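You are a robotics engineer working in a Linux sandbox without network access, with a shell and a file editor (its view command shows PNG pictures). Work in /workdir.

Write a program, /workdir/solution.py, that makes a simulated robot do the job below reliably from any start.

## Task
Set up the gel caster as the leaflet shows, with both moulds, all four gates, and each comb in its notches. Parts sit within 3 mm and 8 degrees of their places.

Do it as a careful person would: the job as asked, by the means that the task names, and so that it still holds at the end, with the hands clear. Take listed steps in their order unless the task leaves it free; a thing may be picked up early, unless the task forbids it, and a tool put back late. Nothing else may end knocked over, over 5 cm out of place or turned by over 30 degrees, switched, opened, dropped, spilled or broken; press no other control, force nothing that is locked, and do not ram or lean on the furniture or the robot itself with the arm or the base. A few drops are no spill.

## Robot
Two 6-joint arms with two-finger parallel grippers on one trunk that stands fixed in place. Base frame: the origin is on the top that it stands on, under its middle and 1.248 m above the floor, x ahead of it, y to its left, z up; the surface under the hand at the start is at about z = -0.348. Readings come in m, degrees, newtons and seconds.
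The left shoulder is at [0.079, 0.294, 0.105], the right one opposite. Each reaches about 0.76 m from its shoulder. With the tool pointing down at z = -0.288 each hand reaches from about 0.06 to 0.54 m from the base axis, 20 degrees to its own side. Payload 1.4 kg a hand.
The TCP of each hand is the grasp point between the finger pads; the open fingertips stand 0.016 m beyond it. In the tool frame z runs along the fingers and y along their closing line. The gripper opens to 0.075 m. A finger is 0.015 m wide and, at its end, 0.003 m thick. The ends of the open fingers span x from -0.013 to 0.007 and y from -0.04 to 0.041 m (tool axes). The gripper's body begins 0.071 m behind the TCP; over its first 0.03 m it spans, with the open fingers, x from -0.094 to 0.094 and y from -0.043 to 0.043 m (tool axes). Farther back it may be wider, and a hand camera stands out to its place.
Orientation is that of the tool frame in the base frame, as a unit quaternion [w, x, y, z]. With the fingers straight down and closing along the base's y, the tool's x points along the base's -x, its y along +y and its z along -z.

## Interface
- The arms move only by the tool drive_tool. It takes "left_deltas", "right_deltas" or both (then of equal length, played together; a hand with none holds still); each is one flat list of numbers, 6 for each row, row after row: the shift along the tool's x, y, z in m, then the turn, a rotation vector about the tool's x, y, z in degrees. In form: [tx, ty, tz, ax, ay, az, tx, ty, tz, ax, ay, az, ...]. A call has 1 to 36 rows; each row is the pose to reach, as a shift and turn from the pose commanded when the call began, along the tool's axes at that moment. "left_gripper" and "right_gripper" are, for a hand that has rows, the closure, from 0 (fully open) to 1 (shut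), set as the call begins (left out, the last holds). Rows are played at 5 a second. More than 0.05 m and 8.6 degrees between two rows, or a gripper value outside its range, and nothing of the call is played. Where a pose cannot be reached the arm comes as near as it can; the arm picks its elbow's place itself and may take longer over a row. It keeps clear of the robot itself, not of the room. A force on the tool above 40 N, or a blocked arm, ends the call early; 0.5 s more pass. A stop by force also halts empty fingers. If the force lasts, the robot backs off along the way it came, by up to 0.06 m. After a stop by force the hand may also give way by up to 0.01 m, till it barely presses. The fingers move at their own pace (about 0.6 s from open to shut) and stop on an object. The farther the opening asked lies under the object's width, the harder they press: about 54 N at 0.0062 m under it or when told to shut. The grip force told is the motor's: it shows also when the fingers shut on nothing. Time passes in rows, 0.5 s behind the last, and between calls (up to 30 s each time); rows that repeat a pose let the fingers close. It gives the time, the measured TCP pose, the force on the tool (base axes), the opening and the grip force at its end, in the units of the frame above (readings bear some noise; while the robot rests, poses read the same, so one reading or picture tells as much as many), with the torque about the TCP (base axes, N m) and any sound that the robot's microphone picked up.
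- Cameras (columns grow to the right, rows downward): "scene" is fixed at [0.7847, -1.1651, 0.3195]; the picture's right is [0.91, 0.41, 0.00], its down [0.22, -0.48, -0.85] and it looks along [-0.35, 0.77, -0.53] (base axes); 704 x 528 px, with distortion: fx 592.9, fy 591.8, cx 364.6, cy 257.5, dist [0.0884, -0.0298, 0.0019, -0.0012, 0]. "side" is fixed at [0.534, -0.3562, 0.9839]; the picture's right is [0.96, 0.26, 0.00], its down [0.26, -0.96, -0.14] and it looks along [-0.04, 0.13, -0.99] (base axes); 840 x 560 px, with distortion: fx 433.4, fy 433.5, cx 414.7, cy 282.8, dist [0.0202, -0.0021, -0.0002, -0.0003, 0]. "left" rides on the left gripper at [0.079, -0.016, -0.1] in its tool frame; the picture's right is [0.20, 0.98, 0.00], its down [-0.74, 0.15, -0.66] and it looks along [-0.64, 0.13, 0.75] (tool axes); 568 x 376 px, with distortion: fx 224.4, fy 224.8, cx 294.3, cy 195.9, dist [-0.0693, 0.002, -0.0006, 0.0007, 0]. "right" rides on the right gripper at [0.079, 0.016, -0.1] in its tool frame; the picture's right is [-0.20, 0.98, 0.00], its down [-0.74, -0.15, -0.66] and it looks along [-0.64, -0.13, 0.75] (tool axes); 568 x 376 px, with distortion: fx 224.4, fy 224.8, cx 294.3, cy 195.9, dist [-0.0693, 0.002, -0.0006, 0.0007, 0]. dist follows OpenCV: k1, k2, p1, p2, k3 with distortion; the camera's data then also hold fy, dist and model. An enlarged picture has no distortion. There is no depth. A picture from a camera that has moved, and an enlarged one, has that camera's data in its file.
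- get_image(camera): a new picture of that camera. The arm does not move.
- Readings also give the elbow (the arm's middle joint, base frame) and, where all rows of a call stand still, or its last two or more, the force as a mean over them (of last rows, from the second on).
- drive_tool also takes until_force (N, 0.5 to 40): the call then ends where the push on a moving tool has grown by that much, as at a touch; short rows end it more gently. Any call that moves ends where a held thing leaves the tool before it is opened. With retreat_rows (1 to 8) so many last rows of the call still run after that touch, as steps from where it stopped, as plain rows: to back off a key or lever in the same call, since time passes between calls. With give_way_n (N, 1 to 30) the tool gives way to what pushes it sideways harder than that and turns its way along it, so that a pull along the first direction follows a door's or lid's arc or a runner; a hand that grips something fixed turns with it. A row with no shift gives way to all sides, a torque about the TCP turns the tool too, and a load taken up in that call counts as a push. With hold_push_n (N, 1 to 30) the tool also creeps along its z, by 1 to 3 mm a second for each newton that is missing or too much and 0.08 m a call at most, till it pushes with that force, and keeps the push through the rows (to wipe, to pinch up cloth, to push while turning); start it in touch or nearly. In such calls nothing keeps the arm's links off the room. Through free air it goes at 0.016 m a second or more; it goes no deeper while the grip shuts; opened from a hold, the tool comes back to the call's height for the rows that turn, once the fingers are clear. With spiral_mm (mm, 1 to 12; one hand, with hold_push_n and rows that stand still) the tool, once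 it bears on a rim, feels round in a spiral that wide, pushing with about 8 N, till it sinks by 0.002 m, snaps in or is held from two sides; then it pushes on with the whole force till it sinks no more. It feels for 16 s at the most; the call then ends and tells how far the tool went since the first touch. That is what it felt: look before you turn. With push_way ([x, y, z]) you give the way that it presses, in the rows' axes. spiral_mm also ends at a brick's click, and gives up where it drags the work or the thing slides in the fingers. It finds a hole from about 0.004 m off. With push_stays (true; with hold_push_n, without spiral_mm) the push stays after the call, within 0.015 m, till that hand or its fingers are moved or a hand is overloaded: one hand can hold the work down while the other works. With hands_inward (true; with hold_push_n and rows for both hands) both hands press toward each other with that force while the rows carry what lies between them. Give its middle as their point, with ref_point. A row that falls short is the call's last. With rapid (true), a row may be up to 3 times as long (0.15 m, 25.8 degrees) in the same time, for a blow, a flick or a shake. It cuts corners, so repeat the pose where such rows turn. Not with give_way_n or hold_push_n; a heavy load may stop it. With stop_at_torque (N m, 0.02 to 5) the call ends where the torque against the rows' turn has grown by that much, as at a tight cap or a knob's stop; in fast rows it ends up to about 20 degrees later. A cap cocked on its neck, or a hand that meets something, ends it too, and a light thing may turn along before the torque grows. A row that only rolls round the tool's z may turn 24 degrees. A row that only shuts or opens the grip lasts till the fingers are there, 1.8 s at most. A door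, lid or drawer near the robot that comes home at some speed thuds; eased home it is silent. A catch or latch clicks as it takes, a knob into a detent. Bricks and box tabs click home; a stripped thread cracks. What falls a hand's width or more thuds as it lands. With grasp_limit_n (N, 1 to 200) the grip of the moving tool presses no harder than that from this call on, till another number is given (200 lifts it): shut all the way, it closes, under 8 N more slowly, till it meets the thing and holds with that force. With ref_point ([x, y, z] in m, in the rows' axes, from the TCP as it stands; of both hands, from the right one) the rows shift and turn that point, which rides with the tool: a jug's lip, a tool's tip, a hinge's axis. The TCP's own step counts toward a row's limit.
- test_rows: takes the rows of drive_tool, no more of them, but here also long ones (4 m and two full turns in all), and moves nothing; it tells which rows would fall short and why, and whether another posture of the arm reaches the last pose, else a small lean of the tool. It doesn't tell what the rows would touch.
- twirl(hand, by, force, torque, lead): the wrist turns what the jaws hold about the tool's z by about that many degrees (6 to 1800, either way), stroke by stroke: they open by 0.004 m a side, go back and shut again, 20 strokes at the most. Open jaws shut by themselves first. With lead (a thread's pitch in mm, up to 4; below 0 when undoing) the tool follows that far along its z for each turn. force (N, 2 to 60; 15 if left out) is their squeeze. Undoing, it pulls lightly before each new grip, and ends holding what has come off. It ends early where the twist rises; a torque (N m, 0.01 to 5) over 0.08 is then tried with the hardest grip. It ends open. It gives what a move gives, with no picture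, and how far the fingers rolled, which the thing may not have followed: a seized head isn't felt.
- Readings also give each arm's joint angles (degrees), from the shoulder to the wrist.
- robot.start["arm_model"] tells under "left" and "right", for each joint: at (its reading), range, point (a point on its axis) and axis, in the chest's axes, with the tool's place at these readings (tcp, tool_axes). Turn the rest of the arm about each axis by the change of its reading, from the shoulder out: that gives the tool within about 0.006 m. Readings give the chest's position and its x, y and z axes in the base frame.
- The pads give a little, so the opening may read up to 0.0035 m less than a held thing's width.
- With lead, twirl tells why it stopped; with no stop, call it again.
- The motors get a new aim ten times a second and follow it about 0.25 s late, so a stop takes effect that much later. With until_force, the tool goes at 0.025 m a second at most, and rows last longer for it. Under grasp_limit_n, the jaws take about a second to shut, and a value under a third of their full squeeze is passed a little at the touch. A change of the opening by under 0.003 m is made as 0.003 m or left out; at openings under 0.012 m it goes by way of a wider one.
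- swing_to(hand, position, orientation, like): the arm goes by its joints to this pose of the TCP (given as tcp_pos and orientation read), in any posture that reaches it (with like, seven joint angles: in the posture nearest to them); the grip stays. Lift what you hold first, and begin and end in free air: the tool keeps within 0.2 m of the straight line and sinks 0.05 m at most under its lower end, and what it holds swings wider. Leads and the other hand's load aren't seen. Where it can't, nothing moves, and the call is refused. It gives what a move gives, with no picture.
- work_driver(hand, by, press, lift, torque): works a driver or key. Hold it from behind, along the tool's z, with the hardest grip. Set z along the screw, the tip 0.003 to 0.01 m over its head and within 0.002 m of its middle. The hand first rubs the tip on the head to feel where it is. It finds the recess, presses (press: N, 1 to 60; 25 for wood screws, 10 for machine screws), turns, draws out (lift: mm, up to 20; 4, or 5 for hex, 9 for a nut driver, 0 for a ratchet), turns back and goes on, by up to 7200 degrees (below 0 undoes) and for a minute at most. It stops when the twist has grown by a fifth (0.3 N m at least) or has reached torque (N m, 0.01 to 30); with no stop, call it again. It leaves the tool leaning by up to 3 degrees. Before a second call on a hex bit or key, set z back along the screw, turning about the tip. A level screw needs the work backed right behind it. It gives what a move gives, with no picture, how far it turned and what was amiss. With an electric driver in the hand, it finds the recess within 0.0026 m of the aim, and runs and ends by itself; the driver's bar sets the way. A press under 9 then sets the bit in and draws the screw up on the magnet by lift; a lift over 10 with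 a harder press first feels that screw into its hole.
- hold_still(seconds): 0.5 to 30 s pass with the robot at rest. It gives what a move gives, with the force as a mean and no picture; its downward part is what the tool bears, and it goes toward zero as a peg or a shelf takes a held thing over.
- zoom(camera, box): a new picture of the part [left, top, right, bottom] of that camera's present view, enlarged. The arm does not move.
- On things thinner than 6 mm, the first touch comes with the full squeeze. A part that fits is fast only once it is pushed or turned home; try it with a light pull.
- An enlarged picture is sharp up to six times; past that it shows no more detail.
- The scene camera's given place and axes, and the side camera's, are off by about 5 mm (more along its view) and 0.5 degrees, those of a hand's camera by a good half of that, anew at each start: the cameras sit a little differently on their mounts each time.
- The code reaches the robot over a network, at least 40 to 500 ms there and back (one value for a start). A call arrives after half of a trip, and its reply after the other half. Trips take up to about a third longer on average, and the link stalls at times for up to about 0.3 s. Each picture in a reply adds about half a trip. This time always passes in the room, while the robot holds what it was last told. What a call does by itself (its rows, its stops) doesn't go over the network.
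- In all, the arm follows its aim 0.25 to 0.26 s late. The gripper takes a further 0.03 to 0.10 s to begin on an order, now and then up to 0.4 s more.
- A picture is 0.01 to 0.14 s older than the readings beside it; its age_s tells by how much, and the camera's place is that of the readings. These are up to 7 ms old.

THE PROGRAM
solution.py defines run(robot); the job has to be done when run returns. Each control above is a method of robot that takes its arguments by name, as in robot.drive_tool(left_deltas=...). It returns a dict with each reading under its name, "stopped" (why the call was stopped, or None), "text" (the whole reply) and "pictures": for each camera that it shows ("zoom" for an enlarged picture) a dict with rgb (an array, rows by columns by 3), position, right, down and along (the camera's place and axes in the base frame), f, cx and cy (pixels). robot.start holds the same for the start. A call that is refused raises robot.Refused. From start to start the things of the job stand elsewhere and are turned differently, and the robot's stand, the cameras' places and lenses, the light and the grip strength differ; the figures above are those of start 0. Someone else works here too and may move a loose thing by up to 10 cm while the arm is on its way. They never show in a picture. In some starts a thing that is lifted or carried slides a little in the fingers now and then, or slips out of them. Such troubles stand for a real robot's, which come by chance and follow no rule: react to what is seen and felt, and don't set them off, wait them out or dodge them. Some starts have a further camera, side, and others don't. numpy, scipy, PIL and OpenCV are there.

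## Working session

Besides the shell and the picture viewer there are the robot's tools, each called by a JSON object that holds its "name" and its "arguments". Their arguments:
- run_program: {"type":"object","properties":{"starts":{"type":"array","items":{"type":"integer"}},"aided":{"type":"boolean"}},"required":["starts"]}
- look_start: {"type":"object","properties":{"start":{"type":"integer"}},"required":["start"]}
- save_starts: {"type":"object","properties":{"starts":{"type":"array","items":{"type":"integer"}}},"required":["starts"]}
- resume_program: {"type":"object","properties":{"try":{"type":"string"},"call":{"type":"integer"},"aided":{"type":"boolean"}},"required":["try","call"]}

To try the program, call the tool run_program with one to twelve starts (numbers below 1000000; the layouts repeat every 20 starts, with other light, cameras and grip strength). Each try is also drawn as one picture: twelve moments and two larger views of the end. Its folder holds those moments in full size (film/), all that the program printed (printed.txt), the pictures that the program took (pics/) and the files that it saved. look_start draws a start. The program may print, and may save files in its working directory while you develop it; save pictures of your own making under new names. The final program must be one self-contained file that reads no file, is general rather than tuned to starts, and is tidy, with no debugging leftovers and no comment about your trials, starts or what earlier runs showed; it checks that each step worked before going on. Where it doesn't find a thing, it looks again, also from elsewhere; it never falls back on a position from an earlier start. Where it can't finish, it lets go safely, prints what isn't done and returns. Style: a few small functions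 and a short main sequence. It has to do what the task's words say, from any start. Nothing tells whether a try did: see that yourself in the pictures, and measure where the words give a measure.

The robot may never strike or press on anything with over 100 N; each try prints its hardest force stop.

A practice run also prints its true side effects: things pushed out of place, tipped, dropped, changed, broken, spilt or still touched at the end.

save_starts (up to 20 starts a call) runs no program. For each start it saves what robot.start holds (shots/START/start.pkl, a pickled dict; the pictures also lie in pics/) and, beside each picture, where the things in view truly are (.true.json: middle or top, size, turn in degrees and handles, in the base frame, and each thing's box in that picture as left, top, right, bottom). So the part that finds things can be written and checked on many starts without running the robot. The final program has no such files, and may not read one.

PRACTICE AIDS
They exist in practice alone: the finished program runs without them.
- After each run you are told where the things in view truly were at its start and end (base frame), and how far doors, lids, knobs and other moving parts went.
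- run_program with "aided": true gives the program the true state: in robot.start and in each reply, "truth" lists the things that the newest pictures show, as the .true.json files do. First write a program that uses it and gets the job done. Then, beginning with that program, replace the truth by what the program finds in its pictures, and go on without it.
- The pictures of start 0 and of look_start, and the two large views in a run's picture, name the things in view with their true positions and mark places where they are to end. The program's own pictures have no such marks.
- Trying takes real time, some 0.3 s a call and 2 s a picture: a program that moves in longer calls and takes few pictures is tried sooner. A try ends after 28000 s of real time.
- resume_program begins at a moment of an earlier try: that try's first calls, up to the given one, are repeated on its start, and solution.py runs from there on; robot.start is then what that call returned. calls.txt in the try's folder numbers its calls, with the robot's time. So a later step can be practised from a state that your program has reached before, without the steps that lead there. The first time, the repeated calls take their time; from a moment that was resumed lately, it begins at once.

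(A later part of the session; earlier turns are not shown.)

```bash
cd /workdir && sed -n 330,680p main_v9.py
```

```text
    return [(frame @ at(*grid[n][votes[n].argmax()]) @ inv(frame), best[n]) for n in peaks[:count]]


def guesses(view, things, cover, frame, reach, count):
    """The motions within reach (mm, degrees, in frame) that best lay the edges on the picture's."""
    points, ways = (a[::1 + len(a) // 300] for a in view.edges(things, cover))
    if len(points) < 20:
        return []
    pixels, across = view.trace(points, ways)
    axes = []
    for limit, way in zip(reach, np.eye(6)):
        pace = norm(view.project(apply(frame @ at(*way) @ inv(frame), points)) - pixels, axis=1).mean()
        half = round(limit * pace / 4)
        axes.append(np.linspace(-limit, limit, 2 * half + 1) if half else [0])
    maps, bins = view.edge_maps(), np.round(np.arctan2(*across.T[::-1]) * 8 / np.pi).astype(int) % 8
    return [motion for motion, _ in sweep(view, points, frame, axes, lambda u, v: maps[bins, v, u].mean(1), count)]


def probes(thing, margin):
    """Round a thing's outline: points inside it, low and high, and outside it, low and high."""
    low, high = thing.shape.corners.min(0), thing.shape.corners.max(0)
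    if thing.kind == "caster":
        high[2] = 14 * MM
    middle, half = (low + high) / 2, (high - low) / 2
    ring = [(1, 0), (0.7, 1), (0.7, -1)] if half[1] < 5 * MM else [
        (x, y * side) for side in both(1) for x, y in ((1, 0.25), (1, 0.75), (0.25, 1), (0.75, 1))]
    ring = np.vstack([ring, -np.array(ring)])
    inward = np.minimum(0.6 * margin, half[:2])
    layers = [np.c_[ring * half[:2] + np.trunc(ring) * out, np.full(len(ring), z * half[2])]
              for out, z in ((-inward, 0), (-inward, 0.6), (0.9 * margin, -1), (0.9 * margin, 1))]
    return apply(thing.pose, middle + np.stack(layers, 1))


def spot(view, things, frame, reach, turns, count):
    """The motions within reach (mm, in frame) that put the things on patches of their colour, with their vote."""
    things, step = [t for t in things if t.kind in TINTS], 16 if reach[2] else 8
    blur = max(0.6, 2 * MM * view.f / norm(frame[:3, 3] - view.pose[:3, 3]))
    tints = cv2.GaussianBlur(np.log(view.rgb + np.float32(8)), (0, 0), blur) @ np.float32([TINTS[t.kind] for t in things]).T
    points = [probes(t, step * MM) for t in things]
    layer = np.repeat(np.arange(len(things)), [4 * len(p) for p in points])

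    def contrast(u, v):
        a, b, c, d = np.moveaxis(tints[v, u, layer].reshape(len(u), -1, 4), 2, 0)
        return np.clip(np.minimum(a, b) - np.minimum(c, d), -1, 1).mean(1)

    axes = [np.arange(-limit, limit + 1, step) for limit in reach] + [[0], [0], turns]
    return sweep(view, np.vstack(points).reshape(-1, 3), frame, axes, contrast, count)


def search(view, things, cover, frame, spread, reach, count=5):
    """Like fit, from where the things are and from the best few guesses. A rack is also tried one slot on."""
    fits = [best_fit(fit(view, things, cover, frame, spread, start)
                     for start in [np.eye(4), *guesses(view, things, cover, frame, reach, count)])]
    if "rack" in things[0].kind and reach[0] > PITCH / 2:
        rack = things[0].pose
        fits += [fit(view, things, cover, frame, spread, fits[0][0] @ rack @ at(y=y) @ inv(rack)) for y in both(PITCH)]
        fits.sort(key=lambda found: (0.5 - found[1]) * len(view.edges([t.moved(found[0]) for t in things], cover)[0]))
    return fits[0]


def best_fit(fits):
    return max(fits, key=lambda found: found[1])


def fit_lean(view, part, cover):
    """Fit one part that stands in notches, where it may lean."""
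    return search(view, [part], cover, part.pose @ at(z=3), (1.5, 0.5, 0.5, 3, 0.7, 1), (0, 0, 0, 12, 0, 0), 2)


def fit_aslant(view, part, cover):
    """Fit a part that has fallen, and may lie tipped on top of something."""
    def near(tip):
        middle = tip @ part.pose @ at(z=part.height / 2)
        motion, score = search(view, [part.moved(tip)], cover, middle, [10] * 3 + [8] * 3, (24, 24, 16, 0, 0, 10), 2)
        return motion @ tip, score

    def around(motion, pitches, rolls):
        middle = motion @ part.pose @ at(z=part.height / 2)
        return best_fit(near(middle @ at(rx=rx, ry=ry) @ inv(middle) @ motion) for rx in pitches for ry in rolls)

    rough, _ = around(at(z=20), range(-24, 25, 12), range(-48, 49, 12))
    return around(rough, (-5, 0, 5), (-6, 0, 6))


def refine(view, things, cover, motion, score):
    """Where the fit of a base is doubtful, let each of its parts lean, and keep that if it matches better."""
    if score > CLEAR:
        return motion, score
    trial = [t.moved(motion) for t in things]
    for part in trial[1:]:
        lean, match = fit_lean(view, part, [*cover, *(t for t in trial if t is not part)])
        if match > MATCH:
            shift([part], lean)
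    nudge, better = fit(view, trial, cover, pose(trial[0].pose[:3, 3]), [2] * 3 + [0.7] * 3)
    if better < max(MATCH, score) + 0.03:
        return motion, score
    for thing, tried in zip(things, trial):
        thing.pose = inv(motion) @ tried.pose
    return nudge @ motion, better


class Camera:
    """A fixed camera. Things are given as a base followed by what sits in it."""

    tilt = 0.3  # degrees by which it may lean unnoticed

    def __init__(self, robot, name):
        self.robot, self.name, self.lens = robot, name, View(robot.start["pictures"][name])
        self.pose, self.eye = self.lens.pose, np.eye(4)

    def cover(self):
        return []

    def picture(self, area):
        corners = np.round(np.tile(self.lens.size, 2) * area).astype(int).tolist()
        view = View(self.robot.zoom(camera=self.name, box=corners)["pictures"]["zoom"])
        view.pose = self.pose @ self.eye
        return view

    def close_up(self, point):
        """A picture round a point, at about 1.4 pixels a millimetre."""
        x, y, z = apply(inv(self.pose @ self.eye), point)
        half = np.clip(self.lens.f * MM / z / 1.4, 1 / 6, 1) / 2
        centre = np.clip((self.lens.f * np.array([x, y]) / z + self.lens.centre) / self.lens.size, half, 1 - half)
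        return self.picture(np.r_[centre - half, centre + half])

    def settle(self, view, things, motion, level):
        """Share out a fitted motion: tilt and height are the camera's error, the rest is where the things are."""
        pivot, upright = pose(self.pose[:3, 3]), Rotation.align_vectors([[0, 0, 1]], [motion[:3, 2]])[0]
        error = pivot @ pose(turn=upright.as_rotvec()) @ inv(pivot)
        if level is not None:
            error = raised(error, level - (error @ motion @ things[0].pose)[2, 3] / MM)
        shift([self, view], error)
        shift(things, error @ motion)
        self.tilt = min(self.tilt, 0.7)

    def sightings(self, things, level):
        """Likely poses of a base in front of the robot, each with its weight; views from above count more."""
        view, middle = self.picture((0, 0, 1, 1)), at(370, 0, -200 if level is None else level)
        shift(things, middle @ inv(things[0].pose))
        found, reach = [], (220, 400, 300) if level is None else (250, 550, 0)
        for motion, vote in spot(view, things, middle, reach, range(0, 360, 10), 5):
            ray = abs(view.pose - motion @ middle)[:3, 3]
            found.append((vote * (ray[2] / norm(ray)) ** 1.5, self, motion @ middle))
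        return found

    def confirm(self, things, guess, level):
        """Check a likely pose of a base by its edges, either way round, and take it if they match."""
        view, frame, fits = self.close_up(guess[:3, 3]), pose(guess[:3, 3]), []
        for turn in (0, 180):
            shift(things, guess @ at(rz=turn) @ inv(things[0].pose))
            motion, score = search(view, things, self.cover(), frame, (30, 30, 30, self.tilt, self.tilt, 8),
                                   (55, 55, 70 if level is None else 0, 0, 0, 10))
            fits.append((motion, score, things[0].pose))
        motion, score, start = best_fit(fits)
        shift(things, start @ inv(things[0].pose))
        motion, score = refine(view, things, self.cover(), motion, score)
        shift(things, motion)
        combs = sorted((t for t in things if t.kind.endswith("comb")), key=lambda t: view.redness(t, self.cover()))
        for comb, kind in zip(combs, sorted(t.kind for t in combs)):
            comb.kind = kind
        if score < MATCH or spot(view, things, frame, (0, 0, 0), [0], 1)[0][1] < 0.35:
            return False
        shift(things, inv(motion))
        self.settle(view, things, motion, level)
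        return True

    def confirm_fallen(self, part, guess):
        """Check a likely place of a fallen part, and take its pose if the edges match well."""
        part.pose = guess
        motion, score = fit_aslant(self.close_up(guess[:3, 3]), part, self.cover())
        shift([part], motion)
        return score > GOOD


# ---------------------------------------------------------------- the arms

class Hand(Camera):
    """One arm with its camera. Its pose is the reading, corrected by what the camera last saw."""

    tilt = 4
    AHEAD = (0.27, 0.08, 0.77, 0.6)  # the part of the camera's view that shows the fingers' work
    SLACK = np.array([0.4, 0.8, 0.8, 1.4, 1.2, 1.2]) * DEG  # the play that friction gives each joint

    def __init__(self, robot, name):
        self.robot, self.name, self.lens, self.reply = robot, name, View(robot.start["pictures"][name]), robot.start
        self.side = 1 if name == "left" else -1
        self.shift, self.turn = np.zeros(3), np.eye(3)
        self.home = self.read
        self.eye = inv(self.home) @ self.lens.pose
        self.held, self.calibrated = None, False
        model = {key: np.array(value) for key, value in robot.start["arm_model"][name].items()}
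        real = norm(model["axis"], axis=1) > 0.5
        self.axes = model["axis"][real] / norm(model["axis"][real], axis=1, keepdims=True)
        self.pivots = model["point"][real] + robot.start["chest position"]
        self.zero, self.limits = model["at"][real] * DEG, model["range"][real] * DEG

    @property
    def read(self):
        w, *xyz = self.reply[self.name + "_orientation"]
        return pose(self.reply[self.name + "_tcp_pos"], Rotation.from_quat([*xyz, w]).as_rotvec())

    @property
    def pose(self):
        T = self.read
        T[:3, :3], T[:3, 3] = self.turn @ T[:3, :3], T[:3, 3] + self.shift
        return T

    @pose.setter
    def pose(self, T):
        self.shift, self.turn = T[:3, 3] - self.read[:3, 3], T[:3, :3] @ self.read[:3, :3].T

    @property
    def width(self):
        return self.reply[self.name + "_grip_width"] / MM

    def as_read(self, T):
        T = T.copy()
        T[:3, :3], T[:3, 3] = self.turn.T @ T[:3, :3], T[:3, 3] - self.shift
        return T

    def forward(self, angles):
        """The tool's pose as it would read at these joint angles, and the Jacobian there."""
        turns = Rotation.from_rotvec(self.axes * (angles - self.zero)[:, None]).as_matrix()
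        T, pivots, axes = np.eye(4), [], []
        for pivot, axis, turn in zip(self.pivots, self.axes, turns):
            pivots.append(apply(T, pivot))
            axes.append(T[:3, :3] @ axis)
            T[:3] = T[:3] @ np.r_[np.c_[turn, pivot - turn @ pivot], [[0, 0, 0, 1]]]
        T = T @ self.home
        return T, np.c_[np.cross(axes, T[:3, 3] - pivots), axes].T

    def solve(self, goal):
        """Joint angles for a pose, or None."""
        goal, angles = self.as_read(goal), self.limits.mean(1) * (0, 1, 1, 1, 1, 0) + (0, 0.6, 0, 0.6, 0, 0)
        for _ in range(25):
            T, J = self.forward(angles)
            miss = np.r_[goal[:3, 3] - T[:3, 3], twist(goal @ inv(T))[3:]]
            if norm(miss) < 1e-4:
                return angles if ((self.limits[:, 0] < angles) & (angles < self.limits[:, 1])).all() else None
            step = np.linalg.solve(J.T @ J + 1e-5 * np.eye(6), J.T @ miss)
            angles = angles + step / max(1, norm(step) / 0.5)
        return None

    def room(self, goal):
        """Degrees left to the nearest joint limit at a pose; a stretched elbow counts as less."""
        angles = self.solve(goal)
        if angles is None:
            return -90
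        return min(*(angles - self.limits[:, 0]) / DEG, *(self.limits[:, 1] - angles) / DEG, 0.4 * (angles[2] / DEG - 14))

    def drive(self, path, **options):
        """Play poses as rows, the last one twice."""
        rows = [gap(self.read, T) * (MM, MM, MM, 1, 1, 1) for T in [*path, path[-1]]]
        self.reply = self.robot.drive_tool(**{self.name + "_deltas": np.ravel(rows).tolist()}, **options)
        if self.held and (self.width < self.held.thickness - 3 or "left the tool" in str(self.reply["stopped"])):
            raise Dropped(f"the {self.held.kind} slipped out of the {self.name} hand")

    def line(self, end, speed):
        """Poses that lead smoothly to an end as it would read, or as far toward it as one call goes."""
        way = gap(self.read, end)
        rows = max(norm(way[:3]) / speed, norm(way[3:]) / 4.5, 1)
        way, count = way * min(1, 28 / rows), min(28, int(rows + 0.99))
        return [self.read @ at(*way * (1 - np.cos(np.pi * n / count)) / 2) for n in range(1, count + 1)]

    def step(self, goal, speed=20):
        """Go straight to a pose, at about so many millimetres a row."""
        self.drive(self.line(self.as_read(goal), speed))

    def ease(self, goal):
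        """Come down to a pose with each joint turning one set way, so friction acts alike each time."""
        angles = self.solve(goal)
        if angles is None:
            return self.step(goal, 8)
        down = np.linalg.solve(self.forward(angles)[1], [0, 0, -10 * MM, 0, 0, 0])
        back = np.where(down > -0.3 * DEG, 1, -1) * np.clip(abs(down), self.SLACK, 4 * DEG)
        path = [self.forward(angles - share * back)[0] for share in (1, 0.7, 0.45, 0.25, 0.1, 0)]
        self.drive(self.line(path[0], 15) + path)

    def lower(self, goal):
        """Come down to a pose, or till something is touched."""
        self.drive(self.line(self.as_read(goal), 4), until_force=12)

    def move(self, goal, speed=20):
        """Step to a pose till the hand is there; a wide turn goes round the way that the joints allow."""
        ends = [self.solve(T) for T in (self.pose, goal)]
        if norm(gap(self.pose, goal)[3:]) > 120 and not any(angles is None for angles in ends):
            halfway = self.forward(np.mean(ends, 0))[0]
            halfway[:3, 3] = (self.read + self.as_read(goal))[:3, 3] / 2
            self.drive(self.line(halfway, speed))
        for _ in range(4):
            self.step(goal, speed)
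            miss = gap(self.pose, goal)
            if norm(miss[:3]) < 12 and norm(miss[3:]) < 4:
                return
        raise Trouble(f"the {self.name} hand does not get where it should")

    def open(self, width, force=200):
        self.drive([self.read], **{self.name + "_gripper": 1 - width / 75}, grasp_limit_n=force)

    def fingers(self):
        return [Thing("finger" + sign, self.pose @ at(y=side * self.width / 2))
                for sign, side in (("+", 1), ("-", -1))]

    def load(self):
        """The held part, where it is now."""
        self.held.pose = self.pose @ self.grip
        return self.held

    def cover(self):
        return self.fingers() + ([self.load()] if self.held else [])

    def calibrate(self):
        """Find the camera's place on the hand from the open fingers, unless that is known."""
        if self.calibrated:
            return
        view = self.picture((0.33, 0.3, 0.71, 0.68))
        motion, score = search(view, self.fingers(), (), self.pose, [3] * 3 + [0.3] * 3, (12, 10, 12, 0, 0, 0), 8)
        if score > MATCH:
            self.eye, self.calibrated = inv(self.pose) @ inv(motion) @ view.pose, score > CLEAR

    def orient(self, view, things, arriving):
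        """Place a base with what sits in it and the hand relative to each other; tell how well they match."""
        fits = [] if arriving else [fit(view, things, self.cover(), pose(self.pose[:3, 3]), [2] * 3 + [0.7] * 3)]
        for reach in [(50, 50, z, 0, 0, 8) for z in (6, 24)] if arriving else [(15, 15, 6, 0, 0, 3)]:
            if not fits or fits[-1][1] < CLEAR:
                fits.append(search(view, things, self.cover(), pose(things[0].pose[:3, 3]), [15] * 3 + [4] * 3, reach))
        motion, score = refine(view, things, self.cover(), *best_fit(fits))
        if score > MATCH:
            self.settle(view, things, motion, things[0].pose[2, 3] / MM)
        return score

    def inspect(self, view, cover):
        """Measure how the held part sits in the fingers: as it was taken, slid down and tipped, or any way."""
        part, cover = Thing(self.held.kind, self.pose @ self.taken), [*cover, *self.fingers()]
        pinch = part.pose @ grasp(part, 0, 0) @ at(z=8)
        firm = fit(view, [part], cover, pinch, (1, 0.3, 1, 0.4, 0.7, 0.4))
        slid = search(view, [part], cover, pinch, (1.2, 0.3, 4, 0.4, 3, 0.4), (0, 0, 12, 0, 18, 0), 3)
        free = search(view, [part], cover, pinch, (3, 0.4, 4, 0.4, 3, 0.4), (8, 0, 12, 0, 18, 0), 3)
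        _, _, down, _, tip, _ = gap(pinch, slid[0] @ pinch)
        favour = 0.01 if down > 2.3 or abs(tip) > 4 else -0.03
        loose = [(slid[0], slid[1] + favour), (free[0], free[1] - 0.04)]
        motion, score = best_fit([firm, *(found for found in loose if gap(pinch, found[0] @ pinch)[2] < 15)])
        self.grip = inv(self.pose) @ motion @ part.pose
        return score


# ---------------------------------------------------------------- handling

SEATS = [("mould", at(x, 0, 14)) for x in both(BAY)]
SEATS += [("gate", at(x, y, 17)) for x in both(BAY) for y in both(53.5)]
```

```bash
cd /workdir && sed -n 680,1010p main_v9.py
```

```text
SEATS += [("gate", at(x, y, 17)) for x in both(BAY) for y in both(53.5)]
SEATS += [("coarse comb", at(-BAY, 32, 36)), ("fine comb", at(-BAY, 0, 36)),
          ("fine comb", at(BAY, 32, 36)), ("coarse comb", at(BAY, 0, 36))]
KIT = [("caster", [], 0), ("gate rack", ["gate"] * 4, 11), ("comb rack", ["coarse comb", "fine comb"] * 2, 23),
       ("mould", [], 0), ("mould", [], 0)]
SEATED = (1.9, 2, 2, 6, 4, 4)  # how far a part may be off its seat (mm, degrees)
Move = namedtuple("Move", "cost hand part grip number seat")


def cost(move):
    return move.cost


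def grasp(part, turn, lean):
    """The tool's pose on a part: across a mould's walls, or on a plate's faces."""
    across = 90 if part.kind == "mould" else 0
    return at(z=part.height - 10, rz=across + turn) @ at(ry=180 + lean) @ at(z=-8)


def aim(part, grip, lift=0):
    """Where the tool takes a part. Half of a plate's lean is left out, so that the fingers free it from its notches."""
    lean = 0 if part.kind == "mould" else np.arcsin(part.pose[2, 1]) / DEG
    return part.pose @ at(z=3, rx=-lean / 2) @ at(z=lift - 3) @ grip


class Job:
    def __init__(self, robot):
        self.hands = [Hand(robot, "left"), Hand(robot, "right")]
        self.cameras = self.hands + [Camera(robot, name) for name in ("side", "scene") if name in robot.start["pictures"]]
        self.caster, self.level, self.things, self.seated = None, None, [], {}

    def group(self, base):
        return [base] + [t for t in self.things if t.base is base and t is not base]

    def lookouts(self):
        """Cameras to search with: all as they stand, then the hands' from other places."""
        yield self.cameras
        for x, hand in itertools.product((280, 340), self.hands):
            other = self.hands[hand is self.hands[0]]
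            self.travel(other, at(x, other.side * 220, 130, ry=175))
            self.travel(hand, at(x, hand.side * 40, 130, ry=175))
            yield self.hands

    def find(self, things):
        """Search the robot's reach for a base with what sits in it. Only the hands see well how a fallen one lies."""
        base = things[0]
        others = [t for t in self.things if t is not base and (t.kind == base.kind or t.base is t and not base.handled)]
        for cameras in self.lookouts():
            sightings = [s for camera in (self.hands if base.handled else cameras)
                         for s in camera.sightings(things, self.level)
                         if all(norm(gap(t.pose, s[2])[:3]) > 50 for t in others)]
            for _, camera, guess in sorted(sightings, key=lambda s: -s[0])[:4]:
                if camera.confirm_fallen(base, guess) if base.handled else camera.confirm(things, guess, self.level):
                    if all(norm(gap(t.pose, base.pose)[:2]) > 40 for t in others):
                        return
        raise Trouble(f"the {base.kind} is nowhere to be seen")

    def survey(self):
        """Find the caster, and on its level the moulds and the two racks."""
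        for hand in self.hands:
            hand.calibrate()
        for kind, parts, foot in KIT:
            things = [Thing(kind, at())] + [Thing(part, at(0, y, foot)) for part, y in zip(parts, RACK_SLOTS)]
            for thing in things:
                thing.base = things[0]
            self.find(things)
            self.things += things
            self.caster = self.things[0]
            self.level = self.caster.pose[2, 3] / MM

    def plan(self, part, number):
        """The move of a part to a seat that leaves the joints room with the least lean."""
        kind, seat = SEATS[number]
        moves = [Move(1e3, None, part, None, number, seat)]
        for hand, turn, flip in itertools.product(self.hands, (0, 180), (0, 180)):
            goal = self.caster.pose @ seat @ at(rz=flip)
            if part.kind != kind or abs(gap(part.pose, goal)[5]) > 120:
                continue
            way = norm(part.pose[:2, 3] - goal[:2, 3]) + norm(part.pose[:2, 3] - hand.pivots[0, :2])
            for lean in range(-5, -35, -5):
                grip = grasp(part, turn, lean)
                room = min(hand.room(raised(T @ grip, lift)) for T in (part.pose, goal) for lift in (-12, 60))
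                moves.append(Move(max(0, 14 - room) * 5 - lean + 10 * way, hand, part, grip, number, seat @ at(rz=flip)))
                if room > 14:
                    break
        return min(moves, key=cost)

    def free_seats(self, stage):
        return [n for n, (kind, _) in enumerate(SEATS) if stage in kind and n not in self.seated]

    def choose(self, stage):
        """Share out a stage's parts among its free seats, hardest first; a far seat is filled from a nearer one."""
        parts = [t for t in self.things if t.kind.endswith(stage) and t not in self.seated.values()]
        plans = [[self.plan(part, n) for part in parts] for n in self.free_seats(stage)]
        pairs = zip(*linear_sum_assignment([[move.cost ** 2 for move in row] for row in plans]))
        moves = sorted((plans[i][j] for i, j in pairs), key=cost)
        best = far = moves[-1]
        strays = [move for move in moves if move.part.handled]
        if strays:
            best = strays[0]
        elif far.cost > 42:
            options = [moves[0]]
            for n, part in self.seated.items():
                relay = self.plan(part, far.number)
                options.append(relay._replace(cost=10 + max(relay.cost, self.plan(far.part, n).cost)))
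            best = min(options, key=cost)
        if best.cost > 110:
            raise Trouble(f"no hand reaches a {stage} and its place")
        return best

    def travel(self, hand, goal):
        """Go up, across over all the things, and down to a pose. Long climbs keep well off the robot's stand."""
        floor = -1000 if self.level is None else self.level + (115 if hand.held else 95)
        start, end = (raised(T, max(0, floor - T[2, 3] / MM)) for T in (hand.pose, goal))
        low, high = sorted((start, end), key=lambda T: T[2, 3])
        if norm(gap(hand.pose, start)) > 5:
            hand.move(start, 15)
        if (high - low)[2, 3] > 100 * MM and low[0, 3] < 300 * MM:
            hand.move(at(320 - low[0, 3] / MM) @ low, 25)
        hand.move(end, 25)
        if norm(gap(end, goal)) > 10:
            hand.step(goal, 15)

    def park(self, hand):
        """Wait high over this hand's end of the kit."""
        if self.caster is None:
            return
        goal = at(320, self.caster.pose[1, 3] / MM + hand.side * 320, max(self.level + 150, 100), ry=180)
        if norm(gap(hand.pose, goal)[:3]) > 60:
            self.travel(hand, goal)

    def look(self, hand, base, arriving=False):
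        """Place the hand by a base and what sits in it, and the held part in the hand."""
        view, things = hand.picture(hand.AHEAD), self.group(base)
        if hand.orient(view, things, arriving) < MATCH:
            raise Lost(base)
        if hand.held:
            hand.inspect(view, things)
        return view

    def measure(self, hand, view, part):
        """Fit one part that stands in a base; tell whether it is there. An empty slot has a plate's edges too."""
        cover = [t for t in self.group(part.base) if t is not part] + hand.fingers()
        near = fit_lean(view, part, cover)
        far = near if near[1] > CLEAR else search(
            view, [part], cover, part.pose @ at(z=10), (4, 4, 8, 4, 8, 4), (8, 8, 14, 0, 20, 0))
        motion, score = best_fit([near, (far[0], far[1] - 0.04)])
        found = score > (GOOD if "comb" in part.kind else MATCH) and (
            part.kind == "mould" or view.has(part.moved(motion), cover))
        if found:
            shift([part], motion)
        return found

    def hover(self, hand, part, grip):
        """Bring the open hand right over a part, and make sure of a comb's kind."""
        hand.open(part.opening)
        self.travel(hand, aim(part, grip, 55))
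        hand.calibrate()
        view = self.look(hand, part.base, arriving=True)
        if "comb" in part.kind and (view.redness(part, hand.cover()) > RED) != (part.kind == "fine comb"):
            raise Lost(part.base)
        for _ in range(4):
            hand.ease(aim(part, grip, 26))
            self.look(hand, part.base)
            if (abs(gap(aim(part, grip, 26), hand.pose)) < (4, 2.5, 4, 2, 2, 2)).all():
                break

    def straddle(self, hand, part, grip):
        """Lower the open fingers round a part."""
        tolerance = (3, 3 if part.kind == "mould" else 1.5, 2.5, 1.5, 2, 1.5)
        for attempt in range(5):
            if attempt:
                hand.ease(aim(part, grip))
            else:
                hand.step(aim(part, grip), 6)
            if hand.reply["stopped"]:
                break
            view = self.look(hand, part.base)
            if part.base is not part:
                self.measure(hand, view, part)
            if (abs(gap(aim(part, grip), hand.pose)) / tolerance).max() < max(1, attempt / 2):
                return
        raise Lost(part.base)

    def clings(self, hand, base, before):
        """Whether a base has come up with the part that the hand lifted from a pose."""
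        view, things, cover = hand.picture(hand.AHEAD), self.group(base), hand.cover()
        stayed = search(view, things, cover, pose(base.pose[:3, 3]), [4] * 3 + [1] * 3, (8, 8, 0, 0, 0, 0), 2)
        lifted = [t.moved(hand.pose @ inv(before)) for t in things]
        came = search(view, lifted, cover, hand.load().pose, (2, 2, 4, 4, 2, 1), (0, 0, 6, 12, 0, 0), 3)
        return came[1] > stayed[1] + 0.05

    def pick(self, hand, part, grip):
        self.hover(hand, part, grip)
        self.straddle(hand, part, grip)
        base = part.base
        hand.open(0, 20 if part.kind == "mould" else 35)
        if abs(hand.width - part.thickness) > 3:
            hand.open(part.opening)
            raise Lost(base)
        before = hand.pose
        x, _, z, _, ry, _ = gap(part.pose @ grip, before)
        hand.grip = hand.taken = inv(grip @ at(x, 0, z, 0, ry, 0))
        hand.held, hand.origin = part, (base, part.pose)
        part.base, part.handled = None, True
        self.seated = {n: other for n, other in self.seated.items() if other is not part}
        hand.step(raised(before, 30), 8)
        if base is not part and self.clings(hand, base, before):
            hand.lower(before)
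            self.release(hand, *hand.origin)
            raise Lost(base)

    def miss(self, hand, seat, lift=0):
        """From the held part to a height over its seat."""
        return gap(hand.load().pose, raised(self.caster.pose @ seat, lift))

    def insert(self, hand, seat):
        """Line the held part up over its seat and lower it in; tell whether it went home."""
        for _ in range(6):
            hand.ease(raised(self.caster.pose @ seat, 28.5) @ inv(hand.grip))
            self.look(hand, self.caster)
            if (abs(self.miss(hand, seat, 28.5)) < (1, 1, 2.5, 1.5, 2, 1)).all():
                break
        captive = 7 if hand.held.kind == "gate" else 4.5
        for lift in (20.5, 13, 5.5, -2.5):
            grip, share = hand.grip, self.miss(hand, seat, lift) * (0.6, 0.6, 1, 0.5, 0.3, 0.5)
            hand.step(hand.load().pose @ at(*share) @ inv(grip), 3)
            self.look(hand, self.caster)
            height, tipped = -self.miss(hand, seat)[2], norm(gap(grip, hand.grip)[3:]) > 4
            if height > captive and (height > lift + 4 or tipped):
                return False
        return True

    def place(self, hand, seat):
        """Bring the held part into its seat; after two jams, try a little to either end."""
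        self.travel(hand, raised(self.caster.pose @ seat, 50) @ inv(hand.grip))
        self.look(hand, self.caster, arriving=True)
        for aside in (0, 0, 1.5, -1.5, 0, 3, -3):
            if self.insert(hand, seat @ (at(y=aside) if hand.held.kind == "mould" else at(x=aside))):
                return
            hand.step(raised(hand.pose, self.miss(hand, seat, 36)[2]), 6)
            self.look(hand, self.caster)
        raise Trouble(f"the {hand.held.kind} does not go in")

    def release(self, hand, base, where):
        """Open, rise, and find the part that was held: it should stand at a pose in a base."""
        part, hand.held = hand.held, None
        part.base, part.pose = base, where
        hand.open(part.opening)
        hand.step(raised(hand.pose, max(0, 30 + (where @ inv(hand.grip) - hand.pose)[2, 3] / MM)), 8)
        for again in (False, True):
            if again:
                self.travel(hand, raised(part.pose @ inv(hand.grip), 55))
            view = hand.picture(hand.AHEAD)
            if hand.orient(view, self.group(base), again) > MATCH and self.measure(hand, view, part):
                return
        if part.kind != "mould":
            raise Trouble(f"a {part.kind} has fallen over")
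        part.base = part
        raise Lost(part)

    def carry(self, move):
        """Make one move and check it. A part that slips is looked for at the nearer end of its way."""
        _, hand, part, grip, number, seat = move
        try:
            if not hand.held:
                self.park(self.hands[hand is self.hands[0]])
                self.pick(hand, part, grip)
            self.place(hand, seat)
            ends = []
        except Dropped:
            ends = [hand.origin]
        ends.append((self.caster, self.caster.pose @ seat))
        self.release(hand, *min(ends, key=lambda end: norm(gap(end[1], hand.load().pose)[:2])))
        if (abs(gap(self.caster.pose @ seat, part.pose)) < SEATED).all():
            self.seated[number] = part

    def find_again(self, hand, base):
        """Rise over where a base was, and search for it."""
        x, y, _ = base.pose[:3, 3] / MM
        self.travel(hand, at(np.clip(x, 310, 340), y, min(self.level + 180, 130), ry=175))
        self.find(self.group(base))
        if base.pose[2, 2] < 0.5:
            raise Trouble(f"a {base.kind} lies on its side")

    def fill(self, stage):
        """Put in all the parts of one kind."""
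        move = None
        for _ in range(12):
            if not move or not move.hand.held:
                move = self.choose(stage)
            try:
                self.carry(move)
            except Lost as lost:
                self.find_again(move.hand, *lost.args)
            if not self.free_seats(stage):
                return
        raise Trouble(f"the {stage}s keep going astray")

    def put_back(self, hand):
        """Set down what the hand still holds where it came from."""
        if not hand.held:
            return
        (base, where), part = hand.origin, hand.held
        self.travel(hand, raised(where @ inv(hand.grip), 40))
        if base is not part:
            slot = inv(base.pose) @ where
            for lift in (30, 20):
                with suppress(Lost):
                    self.look(hand, base, arriving=lift > 20)
                where = base.pose @ slot
                hand.ease(raised(where @ inv(hand.grip), lift))
        hand.lower(where @ inv(hand.grip))
        hand.held = None
        hand.open(part.opening)


def run(robot):
    job = Job(robot)
    try:
        job.survey()
        for stage in ("mould", "gate", "comb"):
            job.fill(stage)
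    except (Trouble, robot.Refused) as trouble:
        print(f"Stopped: {trouble}.")
    for step, hand in itertools.product((job.put_back, job.park), job.hands):
        with suppress(Trouble, robot.Refused):
            step(hand)
    missing = [SEATS[n][0] for n in job.free_seats("")]
    print("Not in place: " + ", ".join(missing) if missing else "The gel caster is set up.")
```

```bash
cd /workdir && diff main_v9.py main.py
```

```text
16c16
< MATCH, GOOD, CLEAR = 0.58, 0.65, 0.68  # shares of a shape's edges in a picture: enough, good, beyond doubt
---
> MATCH, GOOD, CLEAR = 0.58, 0.65, 0.68  # shares of a shape's edges that a picture has to show
175a176
>     "teeth": Shape([box(both(22), both(0.8), (-16.2, 3))], 0.7),
179a181
>     "palm": Shape([box((-94, 120), both(45), (-140, -62))], 8.0),
195d196
<         self.thickness, self.opening = (58, 75) if kind == "mould" else (5, 23)
197a199,223
>     @property
>     def middle(self):
>         return self.pose @ at(z=self.height / 2)
> 
>     @property
>     def stray(self):
>         """Whether this is a gate or comb that has fallen."""
>         return self.base is self and self.kind.endswith(("gate", "comb"))
> 
>     @property
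>     def whole(self):
>         """This thing, and its teeth if it is a comb."""
>         return [self, Thing("teeth", self.pose)] if self.kind.endswith("comb") else [self]
> 
>     @property
>     def points(self):
>         return apply(self.pose, self.shape.edges[:, 0])
> 
>     def contains(self, points):
>         return self.shape.contains(apply(inv(self.pose), points))
> 
>     def width(self, grip):
>         """Its width between the fingers of a tool that has this pose on it."""
>         return round((np.ptp(self.shape.corners @ grip[:3, 1]) + 2 * self.shape.rounding) / MM)
> 
201a228,231
> def jaws(tool, opening):
>     return [Thing("finger" + sign, tool @ at(y=side * opening / 2)) for sign, side in (("+", 1), ("-", -1))]
> 
> 
260a291,304
>     def patches(self, kind, cover):
>         """The outlines of the patches that stand out in a plate's colour. Cut ones merge with what cuts them."""
>         colours = cv2.GaussianBlur(np.log(self.rgb + np.float32(8)), (0, 0), 0.8)
>         tint = colours @ np.float32(TINTS[kind])
>         tint = (tint - np.median(tint)) * ((np.ptp(colours, axis=2) < 0.5) | (kind == "fine comb"))
>         for thing in cover:
>             cv2.fillConvexPoly(tint, cv2.convexHull(np.int32(self.project(apply(thing.pose, thing.shape.corners)))), 9)
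>         tint[:4] = tint[-4:] = tint[:, :4] = tint[:, -4:] = 9
>         for least in (0.1, 0.2, 0.35, 0.6, 0.9, 1.15, 1.4):
>             mask = cv2.morphologyEx(np.uint8(tint > least), cv2.MORPH_OPEN, None)
>             for outline in cv2.findContours(mask, cv2.RETR_LIST, cv2.CHAIN_APPROX_SIMPLE)[0]:
>                 if cv2.contourArea(outline, True) < -300:
>                     yield outline[:, 0]
> 
402,403c446,447
<         middle = tip @ part.pose @ at(z=part.height / 2)
<         motion, score = search(view, [part.moved(tip)], cover, middle, [10] * 3 + [8] * 3, (24, 24, 16, 0, 0, 10), 2)
---
>         tipped = part.moved(tip)
>         motion, score = search(view, [tipped], cover, tipped.middle, [10] * 3 + [8] * 3, (24, 24, 16, 0, 0, 10), 2)
407c451
<         middle = motion @ part.pose @ at(z=part.height / 2)
---
>         middle = motion @ part.middle
413a458,505
> def silhouettes(view, plate, cover, level):
>     """Poses a little over a level in which a plate would fill a patch of its colour, each with its misfit (mm)."""
>     corners, turns = np.vstack([t.shape.corners for t in plate.whole]), Rotation.random(20000, 0).as_matrix()
>     ways = np.array([(np.cos(a), np.sin(a)) for a in np.arange(0, 360, 15) * DEG])
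>     extents = (ways @ turns[:, :2] @ corners.T).max(2) + plate.shape.rounding
>     for patch in view.patches(plate.kind, cover):
>         rays = np.c_[patch - view.centre, np.full(len(patch), view.f)] @ view.pose[:3, :3].T
>         eye = pose(view.pose[:3, 3], Rotation.align_vectors([rays.mean(0)], [[0, 0, 1]])[0].as_rotvec())
>         rays = rays @ eye[:3, :3]
>         seen = (rays[:, :2] / rays[:, 2:] @ ways.T).max(0)
>         depths = extents.mean(1, keepdims=True) / seen.mean()
>         places = np.c_[(depths * seen - extents) @ ways * 2 / len(ways), depths]
>         lowest = ((eye[2, :3] @ turns @ corners.T).min(1) + apply(eye, places)[:, 2]) / MM - level
>         misfit = abs(depths * seen - extents - places[:, :2] @ ways.T).mean(1) / MM
>         misfit += 0.03 * abs(lowest - np.clip(lowest, -15, 55))
>         for n in np.argsort(misfit)[:12]:
>             if misfit[n] < 2:
>                 yield eye @ pose(places[n], Rotation.from_matrix(turns[n]).as_rotvec()), misfit[n]
> 
> 
> def alike(a, b, distance, angle):
>     """Whether two plates fill the same space within a distance (mm) and an angle, teeth and all."""
>     cosines = np.diag(inv(a.pose) @ b.pose)
>     return (norm(gap(a.middle, b.middle)[:3]) < distance and abs(cosines).min() > np.cos(angle * DEG)
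>             and (a.kind == "gate" or cosines[2] > 0))
> 
> 
> def suspects(view, plate, cover, level, others):
>     """The likeliest places in one picture of a plate that may lie any way, and is none of the others."""
>     scores, kept = {}, []
>     for T, misfit in silhouettes(view, plate, cover, level):
>         guess = Thing(plate.kind, T)
>         if not any(alike(guess, t, 35, 18) for t in others):
>             motion, score = fit(view, guess.whole, cover, guess.middle, [8] * 6)
>             scores[guess.moved(motion)] = score - 0.06 * misfit
>     for guess in sorted(scores, key=scores.get, reverse=True):
>         if not any(alike(guess, t, 35, 18) for t in others) and not any(alike(guess, t, 6, 8) for t in kept):
>             kept.append(guess)
>     return [guess for guess in kept if scores[guess] > MATCH and view.has(guess, cover)][:30]
> 
> 
> def support(view, plate, cover):
>     """How well a picture bears out a fallen plate's pose: up to about 1, less when it is seen edge-on."""
>     motion, score = fit(view, plate.whole, cover, plate.middle, [3] * 3 + [2] * 3)
>     sight, score = gap(plate.middle, view.pose)[:3], score - norm(gap(plate.middle, motion @ plate.middle)) / 140
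>     return max(0, 4 * score - 2.2) * view.has(plate.moved(motion), cover) * min(1, 0.2 + 2 * abs(sight[1]) / norm(sight))
> 
> 
520c612
<         self.held, self.calibrated = None, False
---
>         self.held, self.span, self.calibrated, self.solved = None, 75, False, {}
575,576c667,671
<         """Degrees left to the nearest joint limit at a pose; a stretched elbow counts as less."""
<         angles = self.solve(goal)
---
>         """Degrees left to the nearest joint limit at a pose; less with a straight elbow, or the wrist by the stand."""
>         key = self.as_read(goal).round(5).tobytes()
>         if key not in self.solved:
>             self.solved[key] = self.solve(goal)
>         angles, (ahead, _, up) = self.solved[key], apply(goal @ inv(self.home), self.pivots[3]) / MM
579c674
<         return min(*(angles - self.limits[:, 0]) / DEG, *(self.limits[:, 1] - angles) / DEG, 0.4 * (angles[2] / DEG - 14))
---
>         return min(abs(self.limits.T - angles).min() / DEG, 0.4 * (angles[2] / DEG - 14), max(ahead - 200, up - 70))
585c680
<         if self.held and (self.width < self.held.thickness - 3 or "left the tool" in str(self.reply["stopped"])):
---
>         if self.held and (self.width < self.span - 3 or "left the tool" in str(self.reply["stopped"])):
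627,628c722,732
<     def open(self, width, force=200):
<         self.drive([self.read], **{self.name + "_gripper": 1 - width / 75}, grasp_limit_n=force)
---
>     def open(self):
>         """Open a little wider than the part that this hand is at."""
>         self.drive([self.read], **{self.name + "_gripper": max(0, 1 - (self.span + 18) / 75)}, grasp_limit_n=200)
> 
>     def shut(self):
>         """Shut the fingers, again if a stop has halted them; tell whether they press on the part."""
>         for _ in range(2):
>             self.drive([self.read], **{self.name + "_gripper": 1}, grasp_limit_n=35 if self.span < 10 else 25)
>             if self.reply[self.name + "_grip_force"] > 5:
>                 return abs(self.width - self.span) < 3
>         return False
631,632c735
<         return [Thing("finger" + sign, self.pose @ at(y=side * self.width / 2))
<                 for sign, side in (("+", 1), ("-", -1))]
---
>         return jaws(self.pose, self.width)
661a765,780
>     def follow(self, view, plate, under, arriving):
>         """Like orient, for a fallen plate and the things under it, if any. Only fits count that lie on its colour."""
>         placed = under and self.orient(view, [*under, plate], arriving) > MATCH
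>         frame, cover = pose(plate.middle[:3, 3]), [*under, *self.cover()]
>         reach = (15 if placed else 30) if arriving else 8
>         spread, fits = [reach / 2] * 3 + [5 if arriving else 1.5] * 3, []
>         for start in [at(), *guesses(view, plate.whole, cover, frame, reach * np.array([1, 1, 0.5, 0, 0, 0.25]), reach // 3)]:
>             motion, score = fit(view, plate.whole, cover, frame, spread, start)
>             fits.append((motion, score * view.has(plate.moved(motion), cover) - norm(gap(frame, motion @ frame)) / 400))
>         motion, score = best_fit(fits)
>         if score > MATCH and placed:
>             shift([plate], motion)
>         elif score > MATCH:
>             self.settle(view, [plate], motion, plate.pose[2, 3] / MM)
>         return score
> 
675a795,802
>     def gauge_swing(self):
>         """Measure how a plate that is held near one end has swung in the fingers."""
>         view, plate = self.picture(self.AHEAD), self.load()
>         motion, score = search(view, plate.whole, self.fingers(), self.pose @ at(z=10), (2, 0.5, 2, 3, 5, 2),
>                                (4, 0, 4, 10, 30, 0))
>         if score > GOOD:
>             self.grip = inv(self.pose) @ motion @ plate.pose
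> 
698a826,834
> def spare_grasps(plate, turn):
>     """Grasps near a fallen plate's ends, on its faces from below or across its long edges, and how poor each is."""
>     for end, lean in itertools.product(both(30), (0, -15, 15)):
>         yield at(end, 0, plate.height, ry=180) @ grasp(plate, turn, lean), 20 + abs(lean)
>         for roll, short in itertools.product((0, -18, 18), (7, 10, 13)):
>             across = at(end, 0, plate.height / 2, rx=roll - 90) @ at(rz=turn)
>             yield across @ at(ry=180 + lean) @ at(z=-short), 2 * short + np.hypot(lean / 2, roll)
> 
> 
700a837,838
>     if part.stray:
>         return part.pose @ grip @ at(z=-lift)
709c847
<         self.caster, self.level, self.things, self.seated = None, None, [], {}
---
>         self.caster, self.level, self.things, self.seated, self.tried = None, None, [], {}, []
713a852,859
>     def beside(self, plate, limit):
>         """The base nearest to a fallen plate with what sits in it, or nothing if that is beyond a limit (mm)."""
>         ways = {t: norm(t.points - plate.middle[:3, 3], axis=1).min() for t in self.things if t is not plate}
>         return self.group(min(ways, key=ways.get).base) if min(ways.values()) < limit * MM else []
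> 
>     def other(self, hand):
>         return self.hands[hand is self.hands[0]]
> 
718,719c864
<             other = self.hands[hand is self.hands[0]]
<             self.travel(other, at(x, other.side * 220, 130, ry=175))
---
>             self.travel(self.other(hand), at(x, -hand.side * 220, 130, ry=175))
736a882,911
>     def views_round(self, plate):
>         """Pictures from several sides of where a plate fell, placed by the nearest base, and what covers them."""
>         (x, y, _), near = plate.middle[:3, 3] / MM, self.beside(plate, 1000)
>         hand = self.hands[int(y < 0)]
>         hand.pose = hand.read
>         self.park(self.other(hand))
>         for ahead, aside, turn in ((0, 0, 0), (-50, 100, 0), (0, 60, 50), (60, 50, 0), (50, -40, 0), (0, -60, -50),
>                                    (-50, -100, 0)):
>             place = at(np.clip(x, 290, 400) + ahead, y + aside, min(self.level + 170, 130), rz=turn)
>             lookout = max((place @ at(ry=lean) for lean in (175, 160)), key=lambda T: min(hand.room(T), 5))
>             if hand.room(lookout) > 3:
>                 self.travel(hand, lookout)
>                 view, before = hand.close_up(np.array([x, y, self.level + 20]) * MM), near[0].pose
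>                 hand.orient(view, near, arriving=True)
>                 cover = hand.cover()
>                 shift([view, *cover, *near], before @ inv(near[0].pose))
>                 yield view, cover
> 
>     def find_stray(self, plate):
>         """Find the pose of a fallen plate on which the most views agree. Of its like poses, take one that faces up."""
>         views = list(self.views_round(plate))
>         others = [t for t in self.things if t.kind == plate.kind and t is not plate]
>         T, total = best_fit([(plate.pose, 0)] + [
>             (guess.pose, sum(support(other, guess, hidden) for other, hidden in views))
>             for view, cover in views for guess in suspects(view, plate, cover, self.level, others)])
>         if total < 1.2:
>             raise Trouble(f"a {plate.kind} has fallen and is nowhere to be seen")
>         T = T @ at(z=plate.height, ry=180) if plate.kind == "gate" and T[2, 2] < 0 else T
>         plate.pose = T @ at(rz=180) if T[2, 1] < 0 else T
> 
750c925
<     def plan(self, part, number):
---
>     def plan(self, part, number, hands=None):
754c929
<         for hand, turn, flip in itertools.product(self.hands, (0, 180), (0, 180)):
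---
>         for hand, turn, flip in itertools.product(hands or self.hands, (0, 180), (0, 180)):
766a942,985
>     def hindrance(self, hand, plate, grip):
>         """How hard a grasp on a fallen plate is: for the joints, by its slant, by what is in the way, by failures."""
>         tool, others = aim(plate, grip), [t for t in self.things if t is not plate]
>         palm, floor = Thing("palm", tool), min(plate.points[:, 2].min(), (self.level + 8) * MM) - 1.5 * MM
>         fingers = np.vstack([t.points for more in (0, 9, 18) for t in jaws(tool, plate.width(grip) + more)])
>         touches = sum(t.contains(fingers).sum() + 5 * palm.contains(t.points).sum() for t in others)
>         touches += (fingers[:, 2] < floor).sum() + 30 * (palm.points[:, 2] < floor + 15 * MM).sum()
>         room = min(hand.room(T) for T in (tool, raised(tool, 60), aim(plate, grip, 55)))
>         failures = sum(other is hand and norm(gap(tried, tool)) < 30 for other, tried in self.tried)
>         return 5 * max(0, 14 - room) + 100 * (1 + tool[2, 2]) + touches / 3 + 20 * failures
> 
>     def plan_stray(self, plate):
>         """The easiest move of a fallen plate: straight to a seat, or by way of the other hand."""
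>         moves = []
>         for hand, turn in itertools.product(self.hands, (0, 180)):
>             for lean in range(-40, 11, 10):
>                 grip = grasp(plate, turn, lean)
>                 hindrance = self.hindrance(hand, plate, grip) + abs(lean + 15) / 2
>                 for number, flip in itertools.product(self.free_seats(plate.kind), (0, 180)):
>                     seat = SEATS[number][1] @ at(rz=flip)
>                     room = min(hand.room(raised(self.caster.pose @ seat @ grip, lift)) for lift in (-12, 60))
>                     moves.append(Move(hindrance + 5 * max(0, 14 - room), hand, plate, grip, number, seat))
>             move = min((Move(self.hindrance(hand, plate, grip) + poor, hand, plate, grip, None, None)
>                         for grip, poor in spare_grasps(plate, turn)), key=cost)
>             moves.append(move._replace(cost=move.cost + self.plan_offer(hand, plate, move.grip)[1].cost))
>         best = min(moves, key=cost)
>         self.tried.append((best.hand, aim(plate, best.grip)))
>         return best
> 
>     def plan_offer(self, giver, plate, grip):
>         """The pose in which one hand holds a plate out, and the other hand's move from there."""
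>         side, options = giver.side, []
>         if plate.width(grip) > 10:
>             place, turns = at(330, 0, min(self.level + 200, 135)), box((20, 35, 50), (-20, 0, 20), (35,))
>         else:
>             place, turns = at(390, 0, 185), box((0, 15, 30), (0, 30, 60), (85,))
>         for yaw, pitch, roll in turns:
>             offer = place @ at(rz=yaw * side) @ at(ry=pitch) @ at(rx=roll * side) @ at(rz=90 - 90 * side)
>             strain = 5 * max(0, 18 - giver.room(offer @ grip))
>             for number in self.free_seats(plate.kind):
>                 move = self.plan(Thing(plate.kind, offer), number, [self.other(giver)])
>                 options.append((offer, move._replace(cost=move.cost + strain, part=plate)))
>         return min(options, key=lambda option: option[1].cost)
> 
777,779c996,998
<         strays = [move for move in moves if move.part.handled]
<         if strays:
<             best = strays[0]
---
>         again = [move for move in moves if move.part.handled]
>         if again:
>             best = self.plan_stray(again[0].part) if again[0].part.stray else again[0]
786c1005
<         if best.cost > 110:
---
>         if best.cost > (160 if best.part.stray else 110):
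814c1033,1037
<         if hand.orient(view, things, arriving) < MATCH:
---
>         if base.stray:
>             score = hand.follow(view, base, self.beside(base, 30), arriving)
>         else:
>             score = hand.orient(view, things, arriving)
>         if score < MATCH:
835c1058,1059
<         hand.open(part.opening)
---
>         hand.span = part.width(grip)
>         hand.open()
860c1084,1085
<             if (abs(gap(aim(part, grip), hand.pose)) / tolerance).max() < max(1, attempt / 2):
---
>             landed = part.stray and hand.reply[hand.name + "_contact_force"][2] > 15
>             if (abs(gap(aim(part, grip), hand.pose)) / tolerance).max() < (3 if landed else max(1, attempt / 2)):
872c1097,1098
<     def pick(self, hand, part, grip):
---
>     def take(self, hand, part, grip):
>         """Shut the fingers on a part. A fallen plate is a poor landmark, so the hand forgets what it made of that."""
875,883c1101,1108
<         base = part.base
<         hand.open(0, 20 if part.kind == "mould" else 35)
<         if abs(hand.width - part.thickness) > 3:
<             hand.open(part.opening)
<             raise Lost(base)
<         before = hand.pose
<         x, _, z, _, ry, _ = gap(part.pose @ grip, before)
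<         hand.grip = hand.taken = inv(grip @ at(x, 0, z, 0, ry, 0))
<         hand.held, hand.origin = part, (base, part.pose)
---
>         if not hand.shut():
>             hand.open()
>             raise Lost(part.base)
>         x, _, z, _, ry, _ = gap(part.pose @ grip, hand.pose)
>         hand.held, hand.grip = part, inv(grip @ at(x, 0, z, 0, ry, 0))
>         if part.stray:
>             hand.pose = hand.read
>         hand.taken, hand.origin = hand.grip, (part.base, hand.load().pose if part.stray else part.pose)
885a1111,1116
> 
>     def pick(self, hand, part, grip):
>         """Take a part and lift it clear of its base."""
>         self.park(self.other(hand))
>         self.take(hand, part, grip)
>         base, before = hand.origin[0], hand.pose
926,928c1157,1159
<         part, hand.held = hand.held, None
<         part.base, part.pose = base, where
<         hand.open(part.opening)
---
>         part, hand.held = hand.load(), None
>         last, part.base, part.pose = part.pose, base, where
>         hand.open()
936,938c1167
<         if part.kind != "mould":
<             raise Trouble(f"a {part.kind} has fallen over")
<         part.base = part
---
>         part.base, part.pose = part, last
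940a1170,1201
>     def take_over(self, giver, move):
>         """Take the plate that the other hand holds out, a little away from its fingers; tell whether that worked."""
>         taker, plate = move.hand, giver.load()
>         plate.base, taker.pose = plate, taker.read
>         try:
>             self.take(taker, plate, at(x=-5 * np.sign(inv(giver.grip)[0, 3])) @ move.grip)
>         except Lost:
>             taker.step(taker.pose @ at(z=-40), 8)
>             return False
>         giver.held, taker.origin = None, (self.caster, self.caster.pose @ move.seat)
>         giver.open()
>         giver.step(giver.pose @ at(z=-70), 10)
>         self.park(giver)
>         return True
> 
>     def hand_over(self, move):
>         """Lift a fallen plate any way and let the other hand take it the right way; give that hand's move."""
>         _, giver, plate, grip, _, _ = move
>         offer, onward = self.plan_offer(giver, plate, grip)
>         with suppress(Dropped):
>             self.pick(giver, plate, grip)
>             for _ in range(3):
>                 self.travel(giver, offer @ inv(giver.grip))
>                 giver.gauge_swing()
>                 giver.step(offer @ inv(giver.grip))
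>                 if self.take_over(giver, onward):
>                     return onward
>             self.park(onward.hand)
>             self.put_back(giver)
>         plate.base, plate.pose, giver.held = plate, giver.pose @ giver.grip, None
>         raise Lost(plate)
> 
946d1206
<                 self.park(self.hands[hand is self.hands[0]])
958a1219,1220
>         if base.stray:
>             return self.find_stray(base)
968c1230
<         for _ in range(12):
---
>         for _ in range(16):
971a1234,1235
>                 if move.seat is None:
>                     move = self.hand_over(move)
994c1258
<         hand.open(part.opening)
---
>         hand.open()
```

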